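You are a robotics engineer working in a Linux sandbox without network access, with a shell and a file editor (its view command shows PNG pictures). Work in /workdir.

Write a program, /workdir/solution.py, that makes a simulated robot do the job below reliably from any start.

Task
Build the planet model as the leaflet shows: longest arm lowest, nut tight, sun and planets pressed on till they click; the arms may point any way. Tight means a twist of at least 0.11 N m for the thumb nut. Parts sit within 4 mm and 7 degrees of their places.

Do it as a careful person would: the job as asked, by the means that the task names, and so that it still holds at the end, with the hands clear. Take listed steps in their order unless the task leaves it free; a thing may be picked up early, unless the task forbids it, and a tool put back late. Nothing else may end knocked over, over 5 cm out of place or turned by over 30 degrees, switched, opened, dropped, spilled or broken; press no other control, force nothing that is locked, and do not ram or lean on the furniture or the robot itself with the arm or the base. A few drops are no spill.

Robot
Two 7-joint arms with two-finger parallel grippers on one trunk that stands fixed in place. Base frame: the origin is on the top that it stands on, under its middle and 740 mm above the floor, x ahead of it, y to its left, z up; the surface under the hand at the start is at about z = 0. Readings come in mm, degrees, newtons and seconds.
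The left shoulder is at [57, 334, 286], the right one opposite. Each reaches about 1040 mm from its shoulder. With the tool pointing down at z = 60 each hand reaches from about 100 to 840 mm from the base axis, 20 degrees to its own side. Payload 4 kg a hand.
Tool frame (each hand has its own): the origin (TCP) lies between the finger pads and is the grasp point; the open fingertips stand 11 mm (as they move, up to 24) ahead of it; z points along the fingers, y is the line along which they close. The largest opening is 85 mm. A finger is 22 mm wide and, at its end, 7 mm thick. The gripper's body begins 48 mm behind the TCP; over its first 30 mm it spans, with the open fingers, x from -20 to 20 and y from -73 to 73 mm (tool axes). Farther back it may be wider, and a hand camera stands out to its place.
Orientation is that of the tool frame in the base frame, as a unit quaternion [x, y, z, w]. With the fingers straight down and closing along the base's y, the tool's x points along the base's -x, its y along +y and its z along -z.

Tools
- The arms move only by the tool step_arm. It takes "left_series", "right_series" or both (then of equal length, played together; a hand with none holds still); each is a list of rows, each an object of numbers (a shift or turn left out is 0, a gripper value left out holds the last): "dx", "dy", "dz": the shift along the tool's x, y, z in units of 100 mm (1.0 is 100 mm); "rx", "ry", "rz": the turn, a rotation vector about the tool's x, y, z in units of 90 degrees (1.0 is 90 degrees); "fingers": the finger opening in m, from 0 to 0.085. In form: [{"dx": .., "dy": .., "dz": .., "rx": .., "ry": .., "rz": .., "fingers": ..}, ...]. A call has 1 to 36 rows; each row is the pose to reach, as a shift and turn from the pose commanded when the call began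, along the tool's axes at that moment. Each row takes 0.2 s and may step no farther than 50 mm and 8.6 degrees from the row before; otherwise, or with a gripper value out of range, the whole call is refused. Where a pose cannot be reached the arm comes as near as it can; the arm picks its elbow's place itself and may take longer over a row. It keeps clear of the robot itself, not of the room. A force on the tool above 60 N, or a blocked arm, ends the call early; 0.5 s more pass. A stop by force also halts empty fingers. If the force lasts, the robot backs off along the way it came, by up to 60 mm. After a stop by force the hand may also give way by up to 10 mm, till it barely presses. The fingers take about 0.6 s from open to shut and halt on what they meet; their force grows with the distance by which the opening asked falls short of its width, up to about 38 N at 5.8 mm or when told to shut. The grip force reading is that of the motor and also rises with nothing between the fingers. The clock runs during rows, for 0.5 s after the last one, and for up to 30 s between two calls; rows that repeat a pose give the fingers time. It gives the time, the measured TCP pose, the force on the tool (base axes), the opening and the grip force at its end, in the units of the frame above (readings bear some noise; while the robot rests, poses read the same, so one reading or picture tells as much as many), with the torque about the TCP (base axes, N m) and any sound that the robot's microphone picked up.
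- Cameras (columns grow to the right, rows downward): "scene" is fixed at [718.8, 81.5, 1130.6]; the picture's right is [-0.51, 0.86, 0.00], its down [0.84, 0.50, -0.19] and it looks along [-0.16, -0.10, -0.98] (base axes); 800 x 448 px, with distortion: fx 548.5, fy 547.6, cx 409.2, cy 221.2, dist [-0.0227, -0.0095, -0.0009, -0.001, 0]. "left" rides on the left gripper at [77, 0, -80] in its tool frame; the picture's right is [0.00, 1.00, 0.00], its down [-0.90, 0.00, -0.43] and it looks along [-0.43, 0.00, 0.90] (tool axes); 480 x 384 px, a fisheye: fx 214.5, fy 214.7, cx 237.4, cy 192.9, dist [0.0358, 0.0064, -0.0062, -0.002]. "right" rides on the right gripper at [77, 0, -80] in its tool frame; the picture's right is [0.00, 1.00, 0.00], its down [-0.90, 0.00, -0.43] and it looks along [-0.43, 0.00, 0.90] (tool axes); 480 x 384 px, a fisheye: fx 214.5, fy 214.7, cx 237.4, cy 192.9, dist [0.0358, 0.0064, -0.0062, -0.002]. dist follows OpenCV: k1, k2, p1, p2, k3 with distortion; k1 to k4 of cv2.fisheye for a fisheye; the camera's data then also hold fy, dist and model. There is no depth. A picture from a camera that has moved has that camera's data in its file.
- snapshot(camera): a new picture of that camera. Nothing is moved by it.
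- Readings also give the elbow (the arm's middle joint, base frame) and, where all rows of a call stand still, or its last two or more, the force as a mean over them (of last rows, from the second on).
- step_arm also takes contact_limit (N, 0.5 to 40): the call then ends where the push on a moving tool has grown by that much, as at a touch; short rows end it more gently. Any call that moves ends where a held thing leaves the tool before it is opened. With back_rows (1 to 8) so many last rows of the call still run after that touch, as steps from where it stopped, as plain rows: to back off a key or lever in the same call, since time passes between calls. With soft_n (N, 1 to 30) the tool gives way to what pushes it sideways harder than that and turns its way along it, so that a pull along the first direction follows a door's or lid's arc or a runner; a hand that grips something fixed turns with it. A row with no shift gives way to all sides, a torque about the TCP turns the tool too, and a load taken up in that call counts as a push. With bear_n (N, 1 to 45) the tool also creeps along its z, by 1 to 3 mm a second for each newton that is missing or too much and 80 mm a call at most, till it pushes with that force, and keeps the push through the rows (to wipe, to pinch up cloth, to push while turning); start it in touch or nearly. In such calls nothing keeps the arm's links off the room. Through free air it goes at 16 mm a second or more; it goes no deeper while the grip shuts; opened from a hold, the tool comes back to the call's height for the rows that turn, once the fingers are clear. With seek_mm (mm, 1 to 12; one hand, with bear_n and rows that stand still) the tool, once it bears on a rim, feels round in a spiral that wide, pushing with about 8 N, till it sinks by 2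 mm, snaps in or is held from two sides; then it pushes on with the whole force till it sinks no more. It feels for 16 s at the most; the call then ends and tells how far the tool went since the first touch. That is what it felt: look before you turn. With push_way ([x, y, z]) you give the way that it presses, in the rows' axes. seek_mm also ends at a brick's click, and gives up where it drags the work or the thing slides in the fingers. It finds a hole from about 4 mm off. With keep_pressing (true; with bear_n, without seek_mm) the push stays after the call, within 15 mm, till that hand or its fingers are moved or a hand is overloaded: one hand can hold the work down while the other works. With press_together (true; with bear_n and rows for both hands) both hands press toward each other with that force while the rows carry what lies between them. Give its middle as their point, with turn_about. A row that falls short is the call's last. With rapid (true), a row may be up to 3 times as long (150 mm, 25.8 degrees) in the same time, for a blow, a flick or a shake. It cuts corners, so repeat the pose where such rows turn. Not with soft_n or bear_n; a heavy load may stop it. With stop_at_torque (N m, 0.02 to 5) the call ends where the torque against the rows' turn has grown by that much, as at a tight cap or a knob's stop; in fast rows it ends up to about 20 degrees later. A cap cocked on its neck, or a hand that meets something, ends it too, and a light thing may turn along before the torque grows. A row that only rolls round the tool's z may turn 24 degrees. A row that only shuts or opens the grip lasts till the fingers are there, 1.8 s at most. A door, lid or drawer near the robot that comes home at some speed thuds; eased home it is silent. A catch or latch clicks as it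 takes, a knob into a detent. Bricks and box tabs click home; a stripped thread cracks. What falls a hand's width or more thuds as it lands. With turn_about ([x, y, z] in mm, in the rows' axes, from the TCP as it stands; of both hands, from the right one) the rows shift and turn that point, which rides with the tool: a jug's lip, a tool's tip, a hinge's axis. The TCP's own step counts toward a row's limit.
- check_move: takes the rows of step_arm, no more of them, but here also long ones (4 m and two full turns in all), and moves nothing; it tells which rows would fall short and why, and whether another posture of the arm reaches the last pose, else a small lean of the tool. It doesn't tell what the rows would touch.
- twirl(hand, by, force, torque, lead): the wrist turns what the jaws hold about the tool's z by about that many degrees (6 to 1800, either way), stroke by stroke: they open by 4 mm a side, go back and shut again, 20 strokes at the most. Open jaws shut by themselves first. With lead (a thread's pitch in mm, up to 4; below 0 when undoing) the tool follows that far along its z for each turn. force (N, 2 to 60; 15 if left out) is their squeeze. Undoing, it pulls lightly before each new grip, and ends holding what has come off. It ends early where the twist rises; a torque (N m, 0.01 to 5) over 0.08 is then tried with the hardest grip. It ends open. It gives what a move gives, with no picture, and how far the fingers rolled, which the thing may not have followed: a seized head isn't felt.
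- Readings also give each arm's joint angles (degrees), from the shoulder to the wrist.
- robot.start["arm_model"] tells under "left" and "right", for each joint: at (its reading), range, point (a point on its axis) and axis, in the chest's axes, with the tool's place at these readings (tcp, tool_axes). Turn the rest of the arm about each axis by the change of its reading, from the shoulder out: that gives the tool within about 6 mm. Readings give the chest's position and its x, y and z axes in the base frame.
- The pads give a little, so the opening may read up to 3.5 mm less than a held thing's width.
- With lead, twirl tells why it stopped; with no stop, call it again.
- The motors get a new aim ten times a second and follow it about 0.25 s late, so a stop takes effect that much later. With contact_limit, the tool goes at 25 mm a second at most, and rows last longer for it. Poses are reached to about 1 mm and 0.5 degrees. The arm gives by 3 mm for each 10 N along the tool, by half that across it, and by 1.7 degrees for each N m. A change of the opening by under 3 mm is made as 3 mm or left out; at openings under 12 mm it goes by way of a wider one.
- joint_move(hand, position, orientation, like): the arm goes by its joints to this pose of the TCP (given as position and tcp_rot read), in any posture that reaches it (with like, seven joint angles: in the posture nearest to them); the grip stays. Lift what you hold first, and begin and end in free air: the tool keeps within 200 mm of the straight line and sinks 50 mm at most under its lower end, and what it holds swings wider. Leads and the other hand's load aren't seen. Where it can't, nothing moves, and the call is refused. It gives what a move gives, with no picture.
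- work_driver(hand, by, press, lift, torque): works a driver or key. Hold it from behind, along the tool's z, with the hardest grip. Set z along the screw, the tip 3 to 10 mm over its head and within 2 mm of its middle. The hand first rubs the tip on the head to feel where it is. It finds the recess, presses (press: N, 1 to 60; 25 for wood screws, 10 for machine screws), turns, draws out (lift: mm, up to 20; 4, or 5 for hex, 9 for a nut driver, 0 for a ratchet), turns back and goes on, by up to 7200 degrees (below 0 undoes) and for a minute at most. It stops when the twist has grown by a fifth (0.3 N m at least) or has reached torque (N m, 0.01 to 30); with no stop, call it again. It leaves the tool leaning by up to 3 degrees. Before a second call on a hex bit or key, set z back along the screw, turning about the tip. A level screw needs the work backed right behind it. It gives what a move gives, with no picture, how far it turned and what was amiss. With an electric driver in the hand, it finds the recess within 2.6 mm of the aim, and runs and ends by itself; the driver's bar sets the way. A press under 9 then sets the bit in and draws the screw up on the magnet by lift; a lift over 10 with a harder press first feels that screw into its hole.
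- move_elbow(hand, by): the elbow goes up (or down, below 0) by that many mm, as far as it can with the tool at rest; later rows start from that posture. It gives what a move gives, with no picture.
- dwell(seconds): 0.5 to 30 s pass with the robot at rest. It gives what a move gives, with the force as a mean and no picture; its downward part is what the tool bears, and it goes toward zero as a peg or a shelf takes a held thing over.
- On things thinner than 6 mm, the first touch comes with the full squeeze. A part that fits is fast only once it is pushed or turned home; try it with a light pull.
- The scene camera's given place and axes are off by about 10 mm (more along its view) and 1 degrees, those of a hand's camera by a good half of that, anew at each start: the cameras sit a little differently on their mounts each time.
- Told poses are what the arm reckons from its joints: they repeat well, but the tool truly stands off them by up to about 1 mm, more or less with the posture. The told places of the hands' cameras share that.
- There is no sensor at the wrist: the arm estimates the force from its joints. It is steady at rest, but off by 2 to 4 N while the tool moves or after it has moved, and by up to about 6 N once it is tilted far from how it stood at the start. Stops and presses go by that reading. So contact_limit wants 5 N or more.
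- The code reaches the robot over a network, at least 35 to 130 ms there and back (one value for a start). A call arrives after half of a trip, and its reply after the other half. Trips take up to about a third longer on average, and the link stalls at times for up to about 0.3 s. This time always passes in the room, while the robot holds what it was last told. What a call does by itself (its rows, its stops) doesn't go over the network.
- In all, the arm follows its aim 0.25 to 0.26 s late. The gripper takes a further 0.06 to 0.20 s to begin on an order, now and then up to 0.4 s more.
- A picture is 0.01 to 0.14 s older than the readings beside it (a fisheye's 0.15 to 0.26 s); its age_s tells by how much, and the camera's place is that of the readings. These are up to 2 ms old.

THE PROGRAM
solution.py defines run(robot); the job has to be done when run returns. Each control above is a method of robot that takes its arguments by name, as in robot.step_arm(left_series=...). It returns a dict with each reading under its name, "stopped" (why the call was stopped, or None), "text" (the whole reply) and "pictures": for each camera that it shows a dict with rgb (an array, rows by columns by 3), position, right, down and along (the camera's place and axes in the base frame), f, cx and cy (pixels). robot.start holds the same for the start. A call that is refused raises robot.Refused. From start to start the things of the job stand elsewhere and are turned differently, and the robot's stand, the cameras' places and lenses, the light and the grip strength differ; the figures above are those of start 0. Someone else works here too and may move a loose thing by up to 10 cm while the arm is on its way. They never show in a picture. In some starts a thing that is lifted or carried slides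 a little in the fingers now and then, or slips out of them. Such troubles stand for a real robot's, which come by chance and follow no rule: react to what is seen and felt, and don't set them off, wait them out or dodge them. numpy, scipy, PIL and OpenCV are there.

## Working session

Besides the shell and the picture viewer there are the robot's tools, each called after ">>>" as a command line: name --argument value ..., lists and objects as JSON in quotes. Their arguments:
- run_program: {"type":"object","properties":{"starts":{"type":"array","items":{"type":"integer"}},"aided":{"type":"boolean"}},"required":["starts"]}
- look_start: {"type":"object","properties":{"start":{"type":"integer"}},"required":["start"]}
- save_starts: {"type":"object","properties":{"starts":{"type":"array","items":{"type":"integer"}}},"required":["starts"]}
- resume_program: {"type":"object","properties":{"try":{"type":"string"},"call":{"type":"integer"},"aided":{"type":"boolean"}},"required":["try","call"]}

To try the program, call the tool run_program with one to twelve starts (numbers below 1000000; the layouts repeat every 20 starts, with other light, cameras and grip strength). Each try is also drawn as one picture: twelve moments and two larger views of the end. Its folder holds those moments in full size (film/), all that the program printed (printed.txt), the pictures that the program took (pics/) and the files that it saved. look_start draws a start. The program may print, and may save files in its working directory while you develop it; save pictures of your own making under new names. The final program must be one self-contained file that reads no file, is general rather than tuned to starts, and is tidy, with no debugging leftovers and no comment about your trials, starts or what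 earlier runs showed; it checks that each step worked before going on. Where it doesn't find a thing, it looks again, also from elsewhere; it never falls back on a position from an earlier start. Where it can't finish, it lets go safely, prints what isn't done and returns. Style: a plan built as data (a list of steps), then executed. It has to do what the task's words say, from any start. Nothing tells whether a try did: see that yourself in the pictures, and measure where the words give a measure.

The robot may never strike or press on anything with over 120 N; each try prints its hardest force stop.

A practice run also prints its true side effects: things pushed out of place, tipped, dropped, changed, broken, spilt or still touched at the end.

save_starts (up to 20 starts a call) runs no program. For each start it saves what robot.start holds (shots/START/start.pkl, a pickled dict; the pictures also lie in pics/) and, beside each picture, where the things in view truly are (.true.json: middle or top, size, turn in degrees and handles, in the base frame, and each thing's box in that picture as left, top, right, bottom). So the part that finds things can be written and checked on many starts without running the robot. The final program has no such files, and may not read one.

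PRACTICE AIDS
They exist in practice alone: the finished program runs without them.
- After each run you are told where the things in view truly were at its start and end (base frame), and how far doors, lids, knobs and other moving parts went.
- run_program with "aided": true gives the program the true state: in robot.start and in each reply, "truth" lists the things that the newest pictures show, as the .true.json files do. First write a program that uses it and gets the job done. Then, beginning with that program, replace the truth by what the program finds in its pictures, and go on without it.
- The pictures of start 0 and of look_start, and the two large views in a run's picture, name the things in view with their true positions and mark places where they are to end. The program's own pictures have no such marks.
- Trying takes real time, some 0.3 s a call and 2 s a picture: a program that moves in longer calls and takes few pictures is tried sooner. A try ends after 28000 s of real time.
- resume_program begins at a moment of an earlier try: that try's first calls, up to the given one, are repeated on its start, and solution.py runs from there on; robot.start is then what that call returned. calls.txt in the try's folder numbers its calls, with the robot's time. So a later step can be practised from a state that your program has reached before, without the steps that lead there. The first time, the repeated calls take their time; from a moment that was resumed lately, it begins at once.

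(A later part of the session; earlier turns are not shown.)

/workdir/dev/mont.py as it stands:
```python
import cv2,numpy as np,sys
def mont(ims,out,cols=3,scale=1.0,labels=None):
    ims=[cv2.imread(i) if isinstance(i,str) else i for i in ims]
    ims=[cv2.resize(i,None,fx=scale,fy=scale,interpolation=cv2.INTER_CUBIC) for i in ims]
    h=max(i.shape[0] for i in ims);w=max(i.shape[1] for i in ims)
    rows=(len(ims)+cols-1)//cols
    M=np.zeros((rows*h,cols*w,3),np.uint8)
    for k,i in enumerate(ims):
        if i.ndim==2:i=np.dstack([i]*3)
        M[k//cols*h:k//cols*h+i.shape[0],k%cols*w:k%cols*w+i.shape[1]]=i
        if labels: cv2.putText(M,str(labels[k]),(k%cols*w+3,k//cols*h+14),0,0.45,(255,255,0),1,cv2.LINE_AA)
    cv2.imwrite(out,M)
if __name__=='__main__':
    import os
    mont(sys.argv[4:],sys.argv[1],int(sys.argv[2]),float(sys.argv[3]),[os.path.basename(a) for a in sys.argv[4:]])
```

>>> run_program --starts '[0]'

```text
start 0: the program ran to its end; ended at 109 s after 94 calls; force stops 0; side effects: none; picture: runs/005_start0/film.png
truly, at the start (base frame, mm): planet model base middle [480.0, -20.0, 74.0], turned 90.0 degrees; planet arm middle [379.0, -285.0, 52.0], turned 90.0 degrees; planet arm middle [437.0, -251.0, 47.0], turned -90.0 degrees; planet arm middle [458.0, -476.0, 43.0], turned -88.0 degrees; planet arm middle [553.0, -219.0, 38.0], turned -90.0 degrees; planet arm middle [611.0, -341.0, 34.0], turned 90.0 degrees; planet arm middle [367.0, 196.0, 29.0], turned 126.0 degrees; planet arm middle [355.0, 361.0, 25.0], turned -177.0 degrees; planet arm middle [660.0, -85.0, 18.0], turned 75.0 degrees; brass collar middle [521.0, 395.0, 10.0], turned -6.0 degrees; model neptune ball middle [408.0, 306.0, 18.0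], turned 17.0 degrees; model uranus ball middle [580.0, 107.0, 18.0], turned -58.0 degrees; model saturn ball middle [466.0, 228.0, 20.0], turned 94.0 degrees; model jupiter ball middle [640.0, 140.0, 23.0], turned -119.0 degrees; model mars ball middle [309.0, -83.0, 7.0], turned 132.0 degrees; model earth ball middle [367.0, -100.0, 17.0], turned 157.0 degrees
truly, at the end (base frame, mm): planet model base middle [480.0, -20.0, 74.0], turned 90.0 degrees; planet arm middle [379.0, -285.0, 52.0], turned 90.0 degrees; planet arm middle [437.0, -251.0, 47.0], turned -90.0 degrees; planet arm middle [458.0, -476.0, 43.0], turned -88.0 degrees; planet arm middle [553.0, -219.0, 38.0], turned -90.0 degrees; planet arm middle [611.0, -341.0, 34.0], turned 90.0 degrees; planet arm middle [367.0, 196.0, 29.0], turned 126.0 degrees; planet arm middle [355.0, 361.0, 25.0], turned -177.0 degrees; planet arm middle [660.0, -85.0, 18.0], turned 75.0 degrees; brass collar middle [521.0, 395.0, 10.0], turned -6.0 degrees; model neptune ball middle [408.0, 306.0, 18.0], turned 17.0 degrees; model uranus ball middle [580.0, 107.0, 18.0], turned -58.0 degrees; model saturn ball middle [466.0, 228.0, 20.0], turned 94.0 degrees; model jupiter ball middle [640.0, 140.0, 23.0], turned -119.0 degrees; model mars ball middle [309.0, -83.0, 7.0], turned 132.0 degrees; model earth ball middle [367.0, -100.0, 17.0], turned 157.0 degrees
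, 47.8, 87.8, -43.5] [401.0, 243.0, 517.0] None
t_sun [619.7, 49.5, 79.8] [5.9, 66.0, -55.4, 60.0, 50.7, 75.7, -54.3] [441.1, 298.9, 461.9] None
t_nut [598.4, 349.5, 54.1] [-30.9, 61.6, -57.6, 84.1, 54.7, 65.2, -37.7] [371.1, 525.9, 491.0] None
t_col [498.1, 389.2, 48.6] [-42.7, 55.0, -58.2, 105.0, 57.3, 55.5, -42.6] [305.0, 568.0, 532.0] None
t_satb [468.5, 229.0, 59.0] [-21.4, 50.6, -56.2, 108.9, 54.1, 52.2, -63.4] [357.0, 454.9, 557.0] None
t_ven [339.3, 349.0, 69.3] [-47.3, 39.6, -61.0, 134.0, 58.4, 40.6, -59.0] [233.0, 530.0, 613.9] None
85 85.2 0.0
60 60.3 0.1
40 40.5 0.0
20 20.4 0.1
10 10.5 0.1
0 0.0 27.7
!! ['left hand out of reach, approached as far as the arm can: row 10 (row 10: joint 4 at its end (1 is at the shoulder); short by 16.0 mm and 0.0 degrees)', "left joints allow a turn about the tool's z of: [170.0, -170.0]"]
t: 106.1
left_position: [754.0, 387.5, 211.9]
left_tcp_rot: [1.0, 0.009, 0.001, 0.001]
left_ft_force: [0.3, 0.1, 0.3]
left_moment: [0.03, -0.04, -0.16]
left_finger_gap: 0.0
left_finger_force: 27.2
left_joint angles: [-5.9, 71.1, -54.4, 4.0, 53.3, 106.4, 1.4]
left_elbow: [453.2, 378.9, 427.0]
left hand out of reach, approached as far as the arm can: row 10 (row 10: joint 4 at its end (1 is at the shoulder); short by 16.0 mm and 0.0 degrees)
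right_position: [400.4, -350.6, 300.1]
right_tcp_rot: [1.0, 0.007, -0.001, -0.001]
right_ft_force: [0.9, 0.6, -0.7]
right_moment: [-0.03, 0.17, 0.01]
right_finger_gap: 85.2
right_finger_force: 0.1
right_joint angles: [-4.3, 5.8, -0.6, 101.8, 0.0, 72.6, 4.5]
right_elbow: [102.1, -339.0, 703.9]
left joints allow a turn about the tool's z of: [170.0, -170.0]
chest position: [0.2, -0.1, 285.6]
chest axes: [[1.0, 0.0, 0.0], [0.0, 1.0, 0.0], [0.0, 0.0, 1.0]]
t: 108.9
left_position: [600.6, 399.4, 198.8]
left_tcp_rot: [1.0, 0.009, 0.001, 0.001]
left_ft_force: [0.5, 0.6, -0.1]
left_moment: [-0.17, -0.01, 0.09]
left_finger_gap: 0.0
left_finger_force: 28.0
left_joint angles: [-37.1, 53.1, -67.0, 73.1, 47.8, 82.7, -26.5]
left_elbow: [320.3, 538.0, 542.8]
right_position: [400.4, -350.7, 300.2]
right_tcp_rot: [1.0, 0.007, -0.001, -0.001]
right_ft_force: [0.8, 0.6, -0.7]
right_moment: [-0.03, 0.17, 0.01]
right_finger_gap: 85.2
right_finger_force: 0.1
right_joint angles: [-4.3, 5.7, -0.6, 101.8, 0.0, 72.6, 4.5]
right_elbow: [101.0, -337.9, 704.2]
left joints allow a turn about the tool's z of: [210.0, -220.0]
chest position: [0.2, -0.1, 285.6]
chest axes: [[1.0, 0.0, 0.0], [0.0, 1.0, 0.0], [0.0, 0.0, 1.0]]
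```

```bash
cd /workdir; head -c 2500 runs/005_start0/printed.txt
```

```text
[480.5, -19.6, 199.2] [15.0, 39.6, -38.7, 78.8, 25.1, 70.2, 124.4] [317.9, -268.0, 613.1] None
[501.7, -41.0, 260.2] [17.5, 34.8, -28.7, 71.0, 16.4, 78.0, 89.6] [289.1, -264.1, 633.0] None
[480.3, 10.1, 189.6] [29.4, 38.2, -17.1, 75.8, 11.4, 67.8, 42.6] [288.0, -208.0, 618.1] None
[480.4, -20.1, 220.0] [28.6, 24.0, -8.6, 95.2, 1.6, 46.2, 7.8] [212.0, -253.0, 671.1] None
[480.1, -19.7, 190.2] [38.8, 34.3, 4.1, 80.9, -2.6, 64.9, -34.3] [247.9, -186.1, 633.1] None
[440.4, -19.9, 200.5] [65.9, 21.8, 19.7, 107.7, 19.4, 36.5, -62.8] [130.0, -188.1, 676.1] None
[480.1, -20.1, 219.5] [31.5, 42.3, -0.4, 62.1, -7.5, 88.3, -30.8] [304.0, -186.2, 597.0] None
[480.2, -20.1, 279.8] [43.2, 30.6, 12.4, 70.6, -6.6, 79.6, -76.3] [220.9, -187.0, 647.0] None
[480.2, -19.8, 189.8] [49.2, 35.2, 22.0, 81.4, -13.7, 66.1, -115.2] [223.9, -148.8, 628.1] None
[536.7, -40.8, 200.0] [33.9, 38.4, 5.0, 71.3, -3.1, 70.5, -49.2] [280.0, -188.0, 614.9] None
t_merc [640.5, -85.1, 59.7] [22.9, 56.9, 0.5, 60.9, -0.5, 62.3, -21.6] [386.9, -197.9, 516.0] None
t_mars [590.0, -359.7, 89.6] [-3.1, 42.7, 0.6, 85.8, -0.5, 51.7, 4.6] [345.0, -351.0, 595.0] None
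t_jup [530.0, -180.4, 79.9] [16.9, 39.8, -0.8, 94.6, 0.6, 45.7, -17.2] [319.0, -256.9, 609.0] None
t_sat [440.3, -430.2, 79.9] [-13.1, 30.7, 2.7, 114.6, -2.4, 35.0, 18.1] [268.0, -384.0, 647.9] None
[479.9, -20.0, 199.8] [15.0, 46.5, -50.9, 72.8, 35.4, 76.5, 115.3] [353.1, 258.9, 578.9] None
[501.3, -40.9, 259.9] [17.3, 50.2, -59.7, 57.4, 41.5, 91.1, 161.1] [368.0, 243.1, 559.0] None
!! ['left hand out of reach, approached as far as the arm can: row 6 (row 6: joint 6, 7 at its end (1 is at the shoulder); short by 14.0 mm and 7.0 degrees)', "left joints allow a turn about the tool's z of: [0.0, -360.0]"]
[482.5, 1.6, 201.0] [9.3, 80.7, -116.2, 75.5, 87.1, 117.5, 175.2] [471.0, 278.0, 358.9] None
!! ['left hand out of reach, approached as far as the arm can: row 1 (row 1: joint 6, 7 at its end (1 is at the shoulder); short by 4.0 mm and 7.0 degrees)', "left joints allow a turn about the tool's z of: [0.0, -360.0]"]
[481.2, 1.1, 200.9] [9.3, 80.6, -116.1, 75.6, 86.9, 117.4, 175.5] [471.2, 278.0, 360.0] None
!! ['left hand out of reach, approached as far as the arm can: row 1 (row 1: joint 6, 7 at its end (1 is at the shoulder); short by 2.0 mm and 7.0 degrees)', "left joints allow a turn about the tool's z of: [0.0, -360.0]"]
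[480.8, 2.1, 201.0] [9.1, 80.6, -116.1, 75.9, 86.8, 117.4, 175.3] [471.0, 279.1, 360.1] None
!! ['left hand out of reach, 
```

```bash
cd /workdir; cat > dev/vis.py <<'EOF'
import numpy as np,cv2,pickle
from scipy.spatial.transform import Rotation as Rot
from mont import mont
class Cam:
    def __init__(s,pic,corr=None):
        s.pic=pic;s.img=pic['rgb'];s.p=np.array(pic['position'],float)
        R=np.c_[pic['right'],pic['down'],pic['along']];u,_,v=np.linalg.svd(R);s.R=u@v
        if corr is not None:
            s.p=s.p+s.R@corr[:3];s.R=s.R@Rot.from_rotvec(corr[3:6],degrees=True).as_matrix()
        s.f=np.array([pic['f'],pic['fy']]);s.c=np.array([pic['cx'],pic['cy']]);s.k=np.array(pic['dist']);s.fish=pic['model']=='fisheye'
    def project(s,P):
        q=(np.asarray(P,float)-s.p)@s.R
        if s.fish:
            r=np.hypot(q[...,0],q[...,1])+1e-12;t=np.arctan2(r,q[...,2]);t2=t*t;k=s.k
            d=t*(1+t2*(k[0]+t2*(k[1]+t2*(k[2]+t2*k[3]))))
            return q[...,:2]*(d/r)[...,None]*s.f+s.c
        x=q[...,0]/q[...,2];y=q[...,1]/q[...,2];r2=x*x+y*y;k=s.k;g=1+r2*(k[0]+r2*(k[1]+r2*k[4]))
        return np.stack([x*g+2*k[2]*x*y+k[3]*(r2+2*x*x),y*g+k[2]*(r2+2*y*y)+2*k[3]*x*y],-1)*s.f+s.c
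    def ray(s,uv):
        m=(np.asarray(uv,float)-s.c)/s.f
        if s.fish:
            d=np.hypot(m[...,0],m[...,1])+1e-12;t=d.copy();k=s.k
            for _ in range(10):
                t2=t*t;t=d/(1+t2*(k[0]+t2*(k[1]+t2*(k[2]+t2*k[3]))))
            q=np.concatenate([m*(np.sin(t)/d)[...,None],np.cos(t)[...,None]],-1)
        else:
            x,y=m[...,0].copy(),m[...,1].copy();k=s.k
            for _ in range(8):
                r2=x*x+y*y;g=1+r2*(k[0]+r2*(k[1]+r2*k[4]))
                x,y=(m[...,0]-2*k[2]*x*y-k[3]*(r2+2*x*x))/g,(m[...,1]-k[2]*(r2+2*y*y)-2*k[3]*x*y)/g
            q=np.stack([x,y,np.ones_like(x)],-1);q/=np.linalg.norm(q,axis=-1,keepdims=True)
        return q@s.R.T
    def onplane(s,uv,z):
        d=s.ray(uv);return s.p+d*((z-s.p[2])/d[...,2])[...,None]
    def plane(s,o,u,v,w,h,res):
        a=(np.arange(int(w/res))-(int(w/res)-1)/2)*res;b=(np.arange(int(h/res))-(int(h/res)-1)/2)*res
        P=np.asarray(o,float)+a[None,:,None]*np.asarray(u,float)+b[:,None,None]*np.asarray(v,float)
        m=s.project(P).astype(np.float32)
        return cv2.remap(s.img,m[...,0],m[...,1],cv2.INTER_CUBIC)
    def facing(s,o,w,res,up=(0,0,1)):
        a=np.array(o,float)-s.p;a/=np.linalg.norm(a);v=-(np.array(up,float)-a*(a@up));v/=np.linalg.norm(v)
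        return s.plane(o,np.cross(v,a),v,w,w,res)
def load(f): return pickle.load(open(f,'rb'))
def bgr(i): return np.ascontiguousarray(i[...,::-1])
EOF
cd dev; python3 -c "
from vis import *
d='../runs/005_start0/'
L=[('t_merc',660,-85,15,100),('t_mars',611,-341,17,140),('t_jup',553,-190,17,100),('t_sat',458,-430,17,100),('t_sun',645,45,30,100),('t_nut',620,350,20,100),('t_col',521,395,10,60),('t_satb',490,228,15,100),('t_ven',355,361,17,100)]
ims=[bgr(Cam(load(d+t+'.pkl')).plane([x,y,z],[0,1,0],[1,0,0],w,w,w/500)) for t,x,y,z,w in L]
mont(ims,'/tmp/a.png',3,1,[(l[0],l[4]) for l in L])
"
```

```text
(no output)
```

View /tmp/a.png

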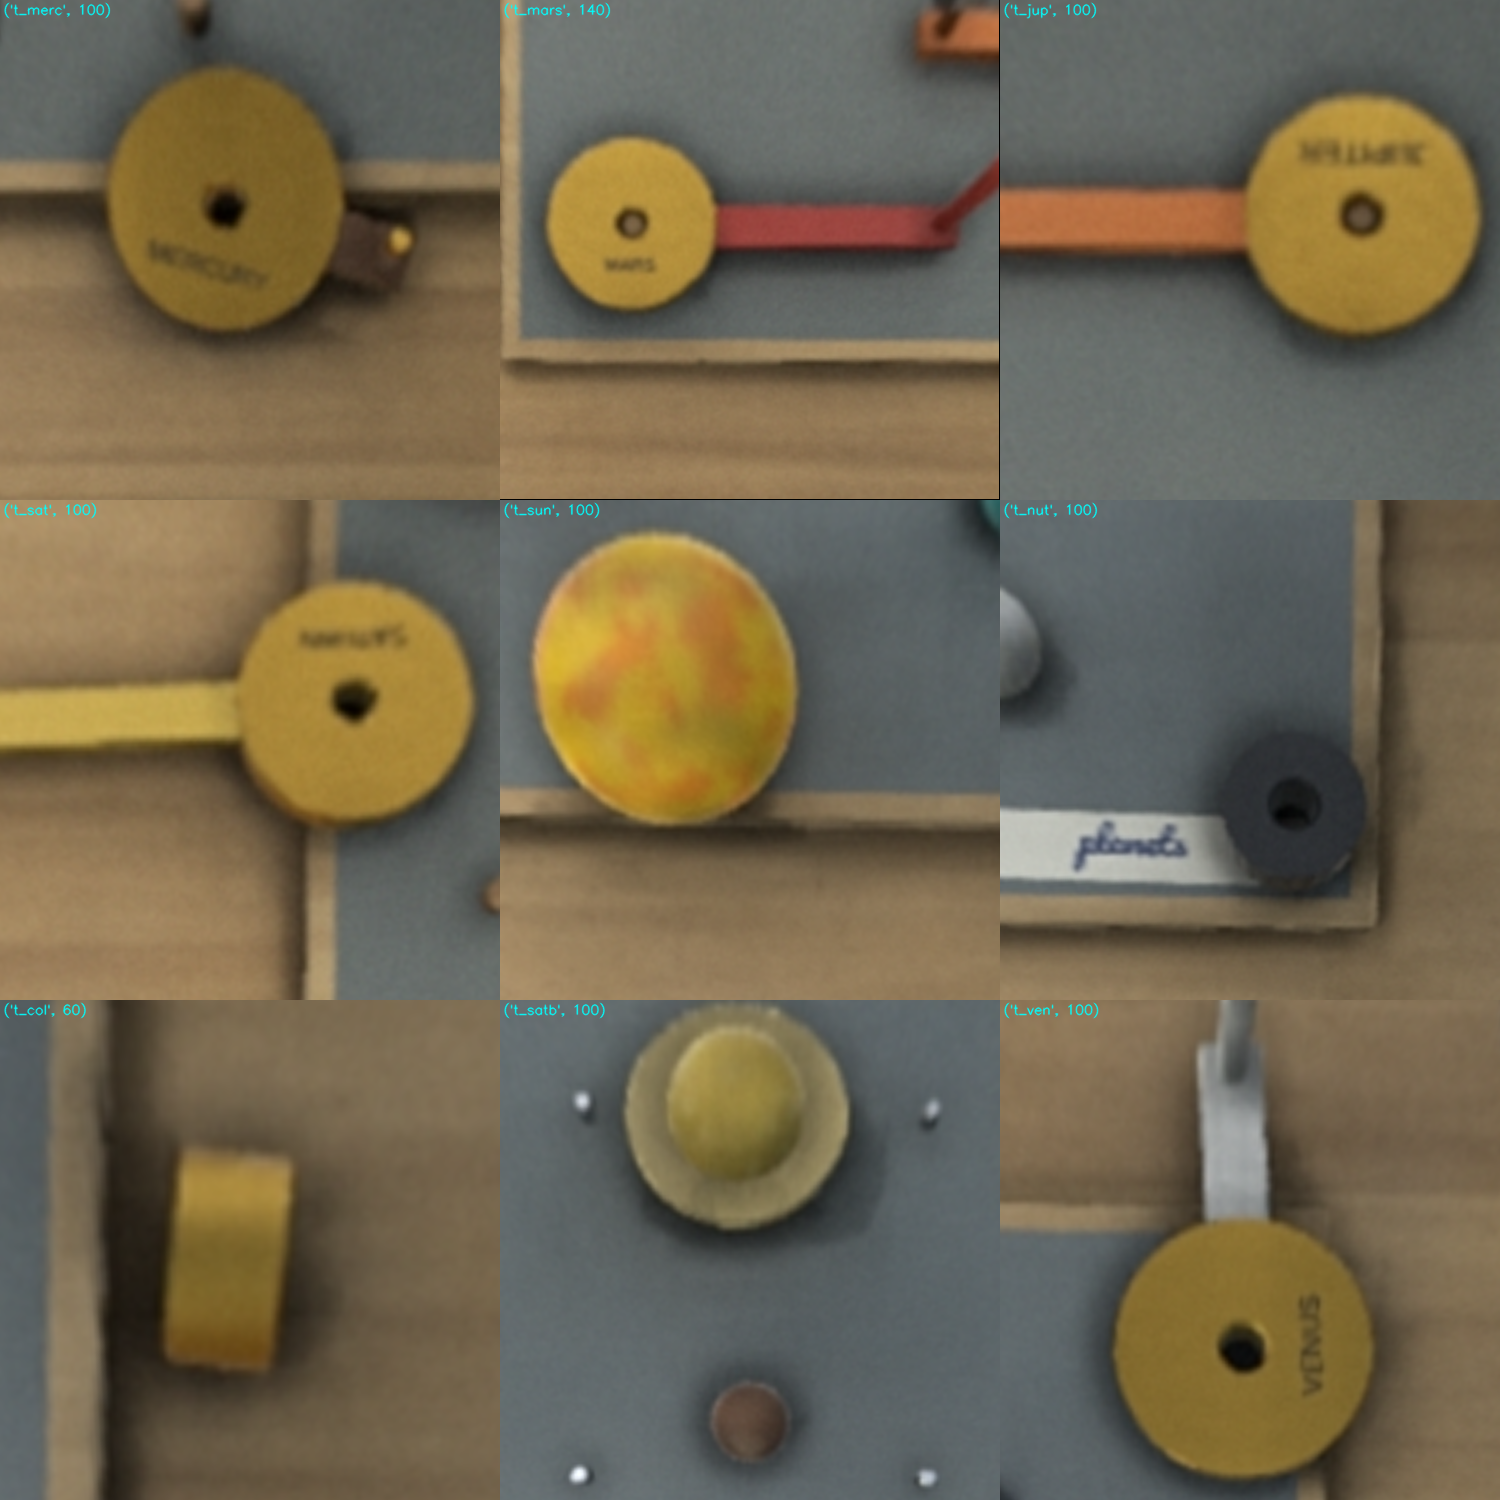

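```bash
cd /workdir/dev; cat > ba.py <<'EOF'
from vis import *
from scipy.optimize import least_squares
import sys
def matches(pics,c=(480,-20),z=15,W=420,res=0.7):
    sift=cv2.SIFT_create(contrastThreshold=0.02)
    F=[]
    for p in pics:
        C=Cam(p);im=cv2.cvtColor(C.plane([c[0],c[1],z],[0,1,0],[1,0,0],W,W,res),cv2.COLOR_RGB2GRAY)
        kp,_=sift.detectAndCompute(im,None)
        for k in kp:k.angle=0
        kp=list({(round(k.pt[0]),round(k.pt[1])):k for k in kp}.values())
        kp,de=sift.compute(im,kp)
        xy=np.array([k.pt for k in kp]);n=im.shape[0]
        P=np.c_[c[0]+(xy[:,1]-(n-1)/2)*res,c[1]+(xy[:,0]-(n-1)/2)*res,np.full(len(xy),z)]
        uv=C.project(P);ok=(uv[:,1]<230)&(np.hypot(*(uv-C.c).T)<210)&(uv[:,1]>8)
        F.append((P[ok],uv[ok],de[ok]))
    M=[]
    for i in range(len(pics)):
        for j in range(i+1,len(pics)):
            D=np.linalg.norm(F[i][2][:,None]-F[j][2][None],axis=2);G=np.linalg.norm(F[i][0][:,None]-F[j][0][None],axis=2)
            D[G>30]=1e4
            o=np.argsort(D,1)
            for a in range(len(D)):
                b=o[a,0]
                if D[a,b]<0.6*D[a,o[a,1]] and D[a,b]<200 and D[:,b].argmin()==a: M.append((i,j,*F[i][1][a],*F[j][1][b]))
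    return np.array(M)
def resid(x,pics,M,intr=False,per=False):
    C=[Cam(p,x[:6]) for p in pics]
    if intr:
        for c in C:c.f=c.f*(1+x[6]);c.c=c.c+x[7:9];c.k=c.k+[x[9],0,0,0]
    if per:
        for k,c in enumerate(C): c.p=c.p+x[10+6*k:13+6*k];c.R=Rot.from_rotvec(x[13+6*k:16+6*k],degrees=True).as_matrix()@c.R
    a=np.zeros((len(M),3));b=a.copy();pa=a.copy();pb=a.copy()
    for k,c in enumerate(C):
        m=M[:,0]==k;a[m]=c.ray(M[m,2:4]);pa[m]=c.p
        m=M[:,1]==k;b[m]=c.ray(M[m,4:6]);pb[m]=c.p
    n=np.cross(a,b);n/=np.linalg.norm(n,axis=1)[:,None]
    e=((pb-pa)*n).sum(1)
    t=(np.cross(pb-pa,b)*n).sum(1)/np.linalg.norm(np.cross(a,b),axis=1)
    P=pa+a*t[:,None]
    return e,P
if __name__=='__main__':
    pics=[load(f'../runs/005_start0/cal_right{k}.pkl') for k in range(10)]
    M=matches(pics);print(len(M))
    for intr in (0,1):
        r=least_squares(lambda x:resid(x,pics,M,intr)[0],np.zeros(10),loss='cauchy',f_scale=0.4,x_scale=[1,1,1,.2,.2,.2,.003,1,1,.003])
        e,P=resid(r.x,pics,M,intr);print(r.x.round(3),np.median(abs(e)))
        ok=abs(e)<0.6;rr=np.hypot(P[:,0]-480,P[:,1]+20)
        print('dial z',np.percentile(P[ok&(rr<80)&(rr>30),2],[25,50,75]),'board',np.percentile(P[ok&(rr>95)&(abs(P[:,0]-490)<140),2],[25,50,75]))
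    r=least_squares(lambda x:np.r_[resid(x,pics,M,0,1)[0],(x[10:].reshape(-1,6)/[.5,.5,.5,.1,.1,.1]).ravel()*0.3],np.zeros(70),loss='cauchy',f_scale=0.4)
    e,P=resid(r.x,pics,M,0,1);print(r.x[:6].round(3),np.median(abs(e)));print(r.x[10:].reshape(-1,6).round(2))
    x=r.x[:6]
    mont([bgr(Cam(p,x).plane([480,-20,22],[0,1,0],[1,0,0],200,200,0.4)) for p in pics[:6]],'/tmp/a.png',3)
    for p in pics[:3]:
        C=Cam(p);Q=Rot.from_quat(p['quat']).as_matrix();print(Q.T@(C.p-p['tcp']),(Q.T@C.R).round(4))
EOF
python3 ba.py
```

```text
2199
[  2.219  -4.76  -12.443   0.314   0.327  -0.123   0.      0.      0.
   0.   ] 0.4196524882889854
dial z [25.81308278 26.71811072 27.57925607] board [16.2122301  18.09193931 19.72017098]
[ 2.2370e+00 -4.6900e+00 -1.2952e+01 -3.1000e-02  1.7300e-01 -1.3200e-01
  4.0000e-03 -5.5900e-01  1.3310e+00 -1.0000e-02] 0.4131358641497196
dial z [25.90164738 26.79136595 27.70677451] board [15.80893761 17.37029065 19.04811351]
[-3.30000e-02  3.51030e+01  1.04864e+02  8.20000e-01  4.19200e+00
 -1.08500e+01] 0.0003945496927929076
[[-2.100e-01 -3.000e-02  2.016e+01 -0.000e+00  0.000e+00  0.000e+00]
 [-2.122e+01  2.099e+01 -4.062e+01  0.000e+00 -0.000e+00 -0.000e+00]
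 [ 8.000e-02 -2.985e+01  3.002e+01 -0.000e+00 -0.000e+00  0.000e+00]
 [ 9.000e-02 -1.200e-01 -2.600e-01 -0.000e+00 -0.000e+00  0.000e+00]
 [ 2.000e-02 -4.500e-01  2.934e+01 -0.000e+00 -0.000e+00  0.000e+00]
 [ 3.976e+01  8.000e-02  1.928e+01  0.000e+00 -0.000e+00  0.000e+00]
 [-1.000e-02  3.400e-01  1.400e-01  0.000e+00  0.000e+00 -0.000e+00]
 [-7.000e-02  1.100e-01 -6.022e+01  0.000e+00  0.000e+00 -0.000e+00]
 [ 1.200e-01 -2.000e-02  2.965e+01 -0.000e+00 -0.000e+00 -0.000e+00]
 [-5.655e+01  2.063e+01  1.959e+01  0.000e+00  0.000e+00 -0.000e+00]]
[ 76.6  -0.2 -80.6] [[-7.000e-04 -9.029e-01 -4.299e-01]
 [ 1.000e+00 -1.200e-03  9.000e-04]
 [-1.300e-03 -4.299e-01  9.029e-01]]
[ 76.84695618   0.25422684 -80.482549  ] [[-6.000e-04 -9.034e-01 -4.289e-01]
 [ 1.000e+00 -4.000e-04 -5.000e-04]
 [ 3.000e-04 -4.289e-01  9.034e-01]]
[ 76.78743214   0.16910606 -80.30916304] [[ 1.000e-03 -9.028e-01 -4.301e-01]
 [ 1.000e+00  1.500e-03 -8.000e-04]
 [ 1.400e-03 -4.301e-01  9.028e-01]]
```

View /tmp/a.png

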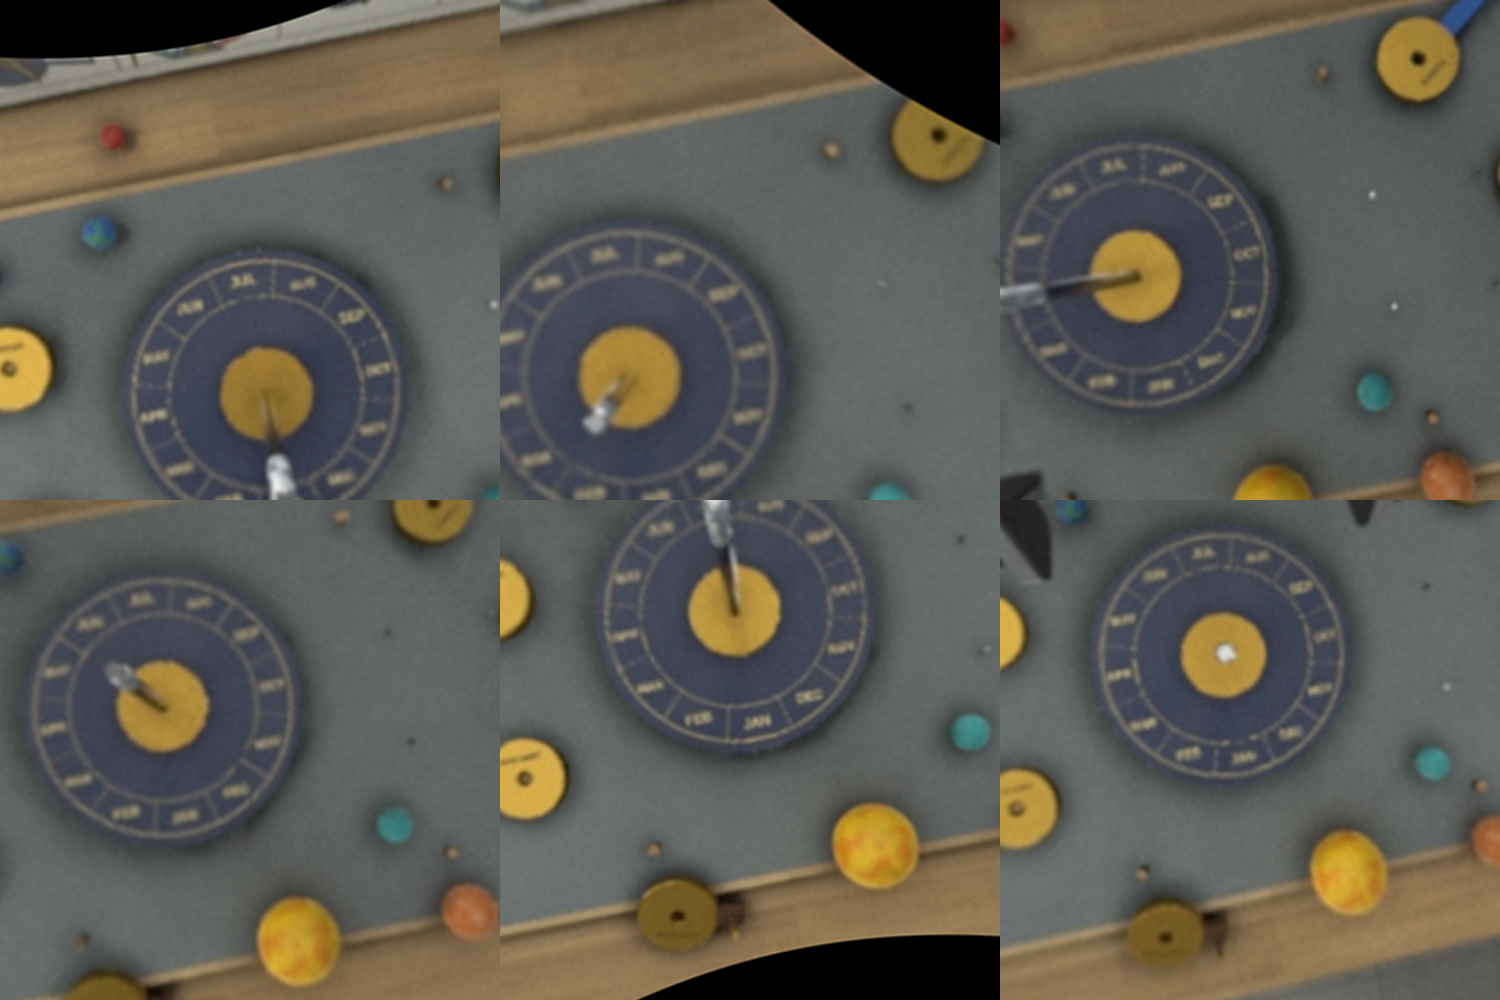

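```bash
cd /workdir/dev; python3 -c "
from vis import *
for t in ['sat3','col1','post1']:
    p=load('../runs/003_start0/'+t+'.pkl');print(t,[(x['name'],x['centre'],x['size']) for x in p['truth'] if 'arm' not in x['name']])
p=load('../runs/003_start0/post1.pkl');q=load('../runs/003_start0/post2.pkl');s=load('../runs/003_start0/sat3.pkl')
x=np.array([2.2,-4.7,-12.4,.3,.3,-.1])
a=Cam(p,x).plane([480,-20,125],[1,0,0],[0,0,-1],50,50,0.08)
b=Cam(q,x).plane([480,-20,25],[1,0,0],[0,0,-1],100,100,0.16)
c=Cam(p,x).facing(Cam(p,x).p+400*Cam(p,x).ray([262,245]),300,0.48)
mont([bgr(a),bgr(b),bgr(c)],'/tmp/a.png',3)
"
python3 - <<'EOF'
import pickle,numpy as np
for s in (0,1,4,5):
    st=pickle.load(open(f'/workdir/shots/{s}/start.pkl','rb'))
    for h in('left','right'):
        m=st['arm_model'][h];print(s,h,m['point'][0],m['axis'][0],m['range'][3],m['at'])
EOF
```

```text
sat3 [('planet model base', [480.0, -20.0, 74.0], [170.0, 170.0, 132.0]), ('brass collar', [521.0, 395.0, 10.0], [22.0, 22.0, 12.0]), ('model neptune ball', [408.0, 306.0, 18.0], [21.0, 21.0, 20.0]), ('model uranus ball', [580.0, 107.0, 18.0], [21.0, 21.0, 20.0]), ('model saturn ball', [466.0, 228.0, 20.0], [40.0, 40.0, 24.0]), ('model jupiter ball', [640.0, 140.0, 23.0], [31.0, 31.0, 30.0]), ('model mars ball', [309.0, -83.0, 7.0], [16.0, 16.0, 15.0]), ('model earth ball', [367.0, -100.0, 17.0], [19.0, 19.0, 18.0])]
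col1 [('planet model base', [480.0, -20.0, 74.0], [170.0, 170.0, 132.0]), ('brass collar', [521.0, 395.0, 10.0], [22.0, 22.0, 12.0]), ('model neptune ball', [408.0, 306.0, 18.0], [21.0, 21.0, 20.0]), ('model uranus ball', [580.0, 107.0, 18.0], [21.0, 21.0, 20.0]), ('model saturn ball', [466.0, 228.0, 20.0], [40.0, 40.0, 24.0]), ('model jupiter ball', [640.0, 140.0, 23.0], [31.0, 31.0, 30.0]), ('model mars ball', [309.0, -83.0, 7.0], [16.0, 16.0, 15.0]), ('model earth ball', [367.0, -100.0, 17.0], [19.0, 19.0, 18.0])]
post1 [('planet model base', [480.0, -20.0, 74.0], [170.0, 170.0, 132.0]), ('brass collar', [521.0, 395.0, 10.0], [22.0, 22.0, 12.0]), ('model neptune ball', [408.0, 306.0, 18.0], [21.0, 21.0, 20.0]), ('model uranus ball', [580.0, 107.0, 18.0], [21.0, 21.0, 20.0]), ('model saturn ball', [466.0, 228.0, 20.0], [40.0, 40.0, 24.0]), ('model jupiter ball', [640.0, 140.0, 23.0], [31.0, 31.0, 30.0]), ('model mars ball', [309.0, -83.0, 7.0], [16.0, 16.0, 15.0]), ('model earth ball', [367.0, -100.0, 17.0], [19.0, 19.0, 18.0])]
0 left [60.0, 330.0, -128.3] [0.0, 0.0, -1.0] [2.0, 145.0] [-38.87, 26.14, -66.25, 91.0, 24.27, 78.77, 150.0]
0 right [60.0, -330.0, -128.3] [0.0, 0.0, 1.0] [2.0, 145.0] [-10.47, 17.27, -44.73, 88.97, 12.31, 78.82, 144.62]
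1 left [60.0, 330.0, -128.3] [0.0, 0.0, -1.0] [2.0, 145.0] [-17.36, 21.11, -58.03, 86.74, 17.98, 81.97, 138.57]
1 right [60.0, -330.0, -128.3] [0.0, 0.0, 1.0] [2.0, 145.0] [-13.62, 12.33, -41.67, 88.02, 8.25, 82.75, 151.59]
4 left [60.0, 330.0, -128.3] [0.0, 0.0, -1.0] [2.0, 145.0] [18.08, 27.57, 54.81, 76.98, -22.27, 86.54, -145.17]
4 right [60.0, -330.0, -128.3] [0.0, 0.0, 1.0] [2.0, 145.0] [5.24, 23.51, -35.21, 86.45, 13.75, 74.46, 138.16]
5 left [60.0, 330.0, -128.3] [0.0, 0.0, -1.0] [2.0, 145.0] [-1.71, 14.08, -31.41, 87.34, 7.37, 80.64, 149.88]
5 right [60.0, -330.0, -128.3] [0.0, 0.0, 1.0] [2.0, 145.0] [-36.75, 31.66, -56.76, 91.15, 27.46, 72.27, 155.35]
```

View /tmp/a.png

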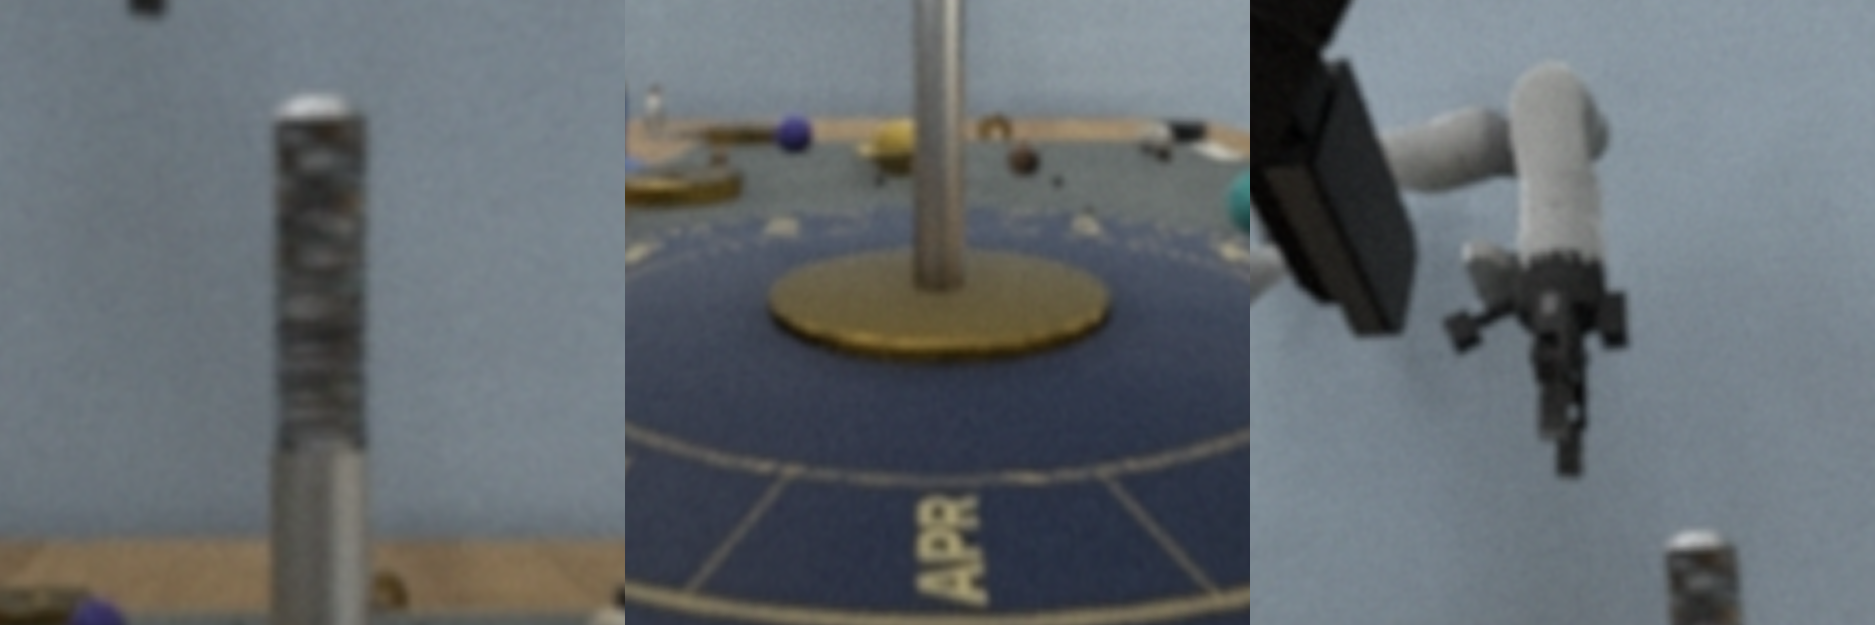

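```bash
cd /workdir/dev; cat > dial.py <<'EOF'
from vis import *
from scipy.optimize import least_squares
from scipy.ndimage import map_coordinates,gaussian_filter1d
def samp(C,P):
    uv=C.project(P);return np.stack([map_coordinates(C.img[...,k].astype(float),[uv[...,1],uv[...,0]],order=1,mode='nearest') for k in range(3)],-1),uv
def rings(C,c,z,radii,w=4):
    ph=np.radians(np.arange(0,360,3.));out=[]
    for k,(r,zz,kind) in enumerate(radii):
        s=np.arange(-w,w+.01,.2)
        P=np.stack([c[0]+np.outer(np.cos(ph),r+s),c[1]+np.outer(np.sin(ph),r+s),np.full((len(ph),len(s)),zz)],-1)
        I,uv=samp(C,P);g=I[...,0]+I[...,1]
        g=-gaussian_filter1d(g,4,axis=1,order=2 if kind=='ridge' else 1,mode='nearest')
        j=g[:,1:-1].argmax(1)+1;i=np.arange(len(ph));a,b,d=g[i,j-1],g[i,j],g[i,j+1]
        t=np.clip((a-d)/(2*(a-2*b+d)-1e-9),-1,1)
        p=uv[i,j]+(uv[i,j+1]-uv[i,j-1])/2*t[:,None]
        ok=(b>0.5*np.median(b))&(p[:,1]>5)&(p[:,1]<235)&(np.hypot(*(p-C.c).T)<215)&(j>2)&(j<len(s)-3)
        out.append(p[ok])
    return out
if __name__=='__main__':
  for hand,x0 in (('right',[2.2,-4.7,-12.4,.3,.3,-.1]),('left',None)):
    pics=[load(f'../runs/005_start0/cal_{hand}{k}.pkl') for k in range(10)]
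    if x0 is None:
        import ba
        M=ba.matches(pics);x0=least_squares(lambda x:ba.resid(x,pics,M)[0],np.zeros(6),loss='cauchy',f_scale=0.4).x;print(x0)
    x=np.r_[x0,480,-20,26,28,27,57,79,0,0,0,0.]
    C=Cam(pics[0],x[:6]);rr=np.arange(10,95,1.);ph=np.radians(np.arange(0,360,3.))
    I,_=samp(C,np.stack([480+np.outer(np.cos(ph),rr),-20+np.outer(np.sin(ph),rr),np.full((len(ph),len(rr)),26)],-1))
    print(list(zip(rr.astype(int).tolist(),np.median(I[...,0],0).astype(int).tolist())))
    for it in range(3):
        E=[rings(Cam(p,x[:6]),x[6:8],0,[(x[10],x[9],'edge'),(x[11],x[8],'ridge'),(x[12],x[8],'ridge')],w=5 if it==0 else 3) for p in pics]
        def res(x,split=False):
            o=[]
            for p,e in zip(pics,E):
                C=Cam(p,x[:6])
                o.append([np.hypot(*(C.onplane(e[k],x[9] if k==0 else x[8])[:,:2]-x[6:8]).T)-x[10+k] for k in range(3)])
            return o if split else np.concatenate(sum(o,[]))
        r=least_squares(res,x,loss='cauchy',f_scale=.4);x=r.x;print(hand,x[:13].round(2),np.median(abs(r.fun)))
    for p,e in zip(pics,E):
        C=Cam(p,x[:6])
        q=least_squares(lambda v:np.concatenate([np.hypot(*(C.onplane(e[k],v[2])[:,:2]-v[:2]).T)-x[10+k] for k in (1,2)]),[480,-20,25],loss='cauchy',f_scale=.3)
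        print(q.x.round(2),np.median(abs(q.fun)).round(3))
EOF
python3 dial.py
```

```text
[(10, 142), (11, 142), (12, 143), (13, 144), (14, 145), (15, 147), (16, 147), (17, 148), (18, 148), (19, 150), (20, 150), (21, 151), (22, 151), (23, 150), (24, 145), (25, 138), (26, 125), (27, 103), (28, 81), (29, 65), (30, 60), (31, 57), (32, 53), (33, 53), (34, 54), (35, 55), (36, 56), (37, 57), (38, 57), (39, 58), (40, 59), (41, 59), (42, 59), (43, 60), (44, 60), (45, 59), (46, 60), (47, 60), (48, 60), (49, 60), (50, 60), (51, 61), (52, 61), (53, 61), (54, 64), (55, 71), (56, 81), (57, 87), (58, 84), (59, 79), (60, 72), (61, 68), (62, 68), (63, 68), (64, 69), (65, 70), (66, 71), (67, 70), (68, 70), (69, 69), (70, 69), (71, 69), (72, 68), (73, 68), (74, 69), (75, 74), (76, 85), (77, 96), (78, 100), (79, 95), (80, 83), (81, 72), (82, 67), (83, 63), (84, 63), (85, 66), (86, 69), (87, 71), (88, 73), (89, 74), (90, 75), (91, 78), (92, 80), (93, 82), (94, 84)]
right [ 1.9900e+00 -5.5500e+00 -1.2710e+01  1.6000e-01  3.7000e-01 -1.1000e-01
  4.8014e+02 -1.9920e+01  2.6690e+01  2.9320e+01  2.7020e+01  5.7240e+01
  7.7870e+01] 0.18675261630406226
right [ 1.9800e+00 -5.5800e+00 -1.2670e+01  1.6000e-01  3.8000e-01 -1.2000e-01
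  4.8015e+02 -1.9920e+01  2.6680e+01  2.9300e+01  2.7020e+01  5.7220e+01
  7.7870e+01] 0.18667076062848764
right [ 1.9800e+00 -5.5800e+00 -1.2670e+01  1.6000e-01  3.8000e-01 -1.2000e-01
  4.8015e+02 -1.9920e+01  2.6680e+01  2.9300e+01  2.7020e+01  5.7220e+01
  7.7870e+01] 0.18577521478452397
[480.32 -20.05  26.76] 0.164
[480.01 -19.94  26.21] 0.192
[480.22 -19.85  26.69] 0.15
[479.99 -19.85  26.82] 0.203
[480.13 -19.81  26.39] 0.133
[480.13 -20.04  26.78] 0.18
[480.13 -19.98  26.5 ] 0.145
[480.   -19.98  26.81] 0.236
[479.97 -19.8   26.83] 0.137
[480.48 -19.96  26.96] 0.167
[ 0.6951007   1.76702359  0.30501167 -0.43713894 -0.84330549 -0.91093604]
[(10, 144), (11, 145), (12, 147), (13, 147), (14, 148), (15, 149), (16, 149), (17, 150), (18, 152), (19, 153), (20, 154), (21, 155), (22, 155), (23, 156), (24, 154), (25, 147), (26, 140), (27, 121), (28, 88), (29, 69), (30, 59), (31, 57), (32, 55), (33, 52), (34, 53), (35, 54), (36, 55), (37, 55), (38, 56), (39, 57), (40, 58), (41, 58), (42, 59), (43, 59), (44, 59), (45, 59), (46, 59), (47, 59), (48, 59), (49, 59), (50, 59), (51, 59), (52, 59), (53, 60), (54, 60), (55, 61), (56, 63), (57, 73), (58, 89), (59, 81), (60, 80), (61, 74), (62, 68), (63, 66), (64, 65), (65, 66), (66, 66), (67, 67), (68, 67), (69, 67), (70, 67), (71, 67), (72, 67), (73, 67), (74, 67), (75, 66), (76, 66), (77, 71), (78, 83), (79, 97), (80, 92), (81, 91), (82, 80), (83, 69), (84, 67), (85, 61), (86, 58), (87, 58), (88, 61), (89, 65), (90, 68), (91, 71), (92, 75), (93, 77), (94, 79)]
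left [-9.0000e-02  6.6100e+00 -8.5100e+00 -3.4000e-01 -6.7000e-01 -9.8000e-01
  4.7959e+02 -2.0350e+01  4.1360e+01  4.3990e+01  2.7060e+01  5.7610e+01
  7.8400e+01] 0.21558532170399758
left [-2.1000e-01  7.5100e+00 -8.5600e+00 -2.0000e-01 -6.5000e-01 -9.8000e-01
  4.7958e+02 -2.0340e+01  4.2280e+01  4.4770e+01  2.7010e+01  5.7510e+01
  7.8210e+01] 0.2213665440878536
left [-2.0000e-01  7.4100e+00 -8.3300e+00 -2.0000e-01 -6.5000e-01 -9.7000e-01
  4.7958e+02 -2.0340e+01  4.2040e+01  4.4520e+01  2.7010e+01  5.7510e+01
  7.8210e+01] 0.22287687467000872
[480.11 -20.36  42.3 ] 0.134
[479.63 -20.25  41.38] 0.168
[479.61 -20.11  41.74] 0.15
[478.88 -20.53  42.12] 0.154
[479.78 -20.28  42.07] 0.15
[479.44 -20.07  41.78] 0.127
[479.54 -20.54  41.95] 0.154
[479.67 -20.49  42.07] 0.148
[479.48 -20.36  42.23] 0.133
[479.9  -20.56  42.67] 0.155
```

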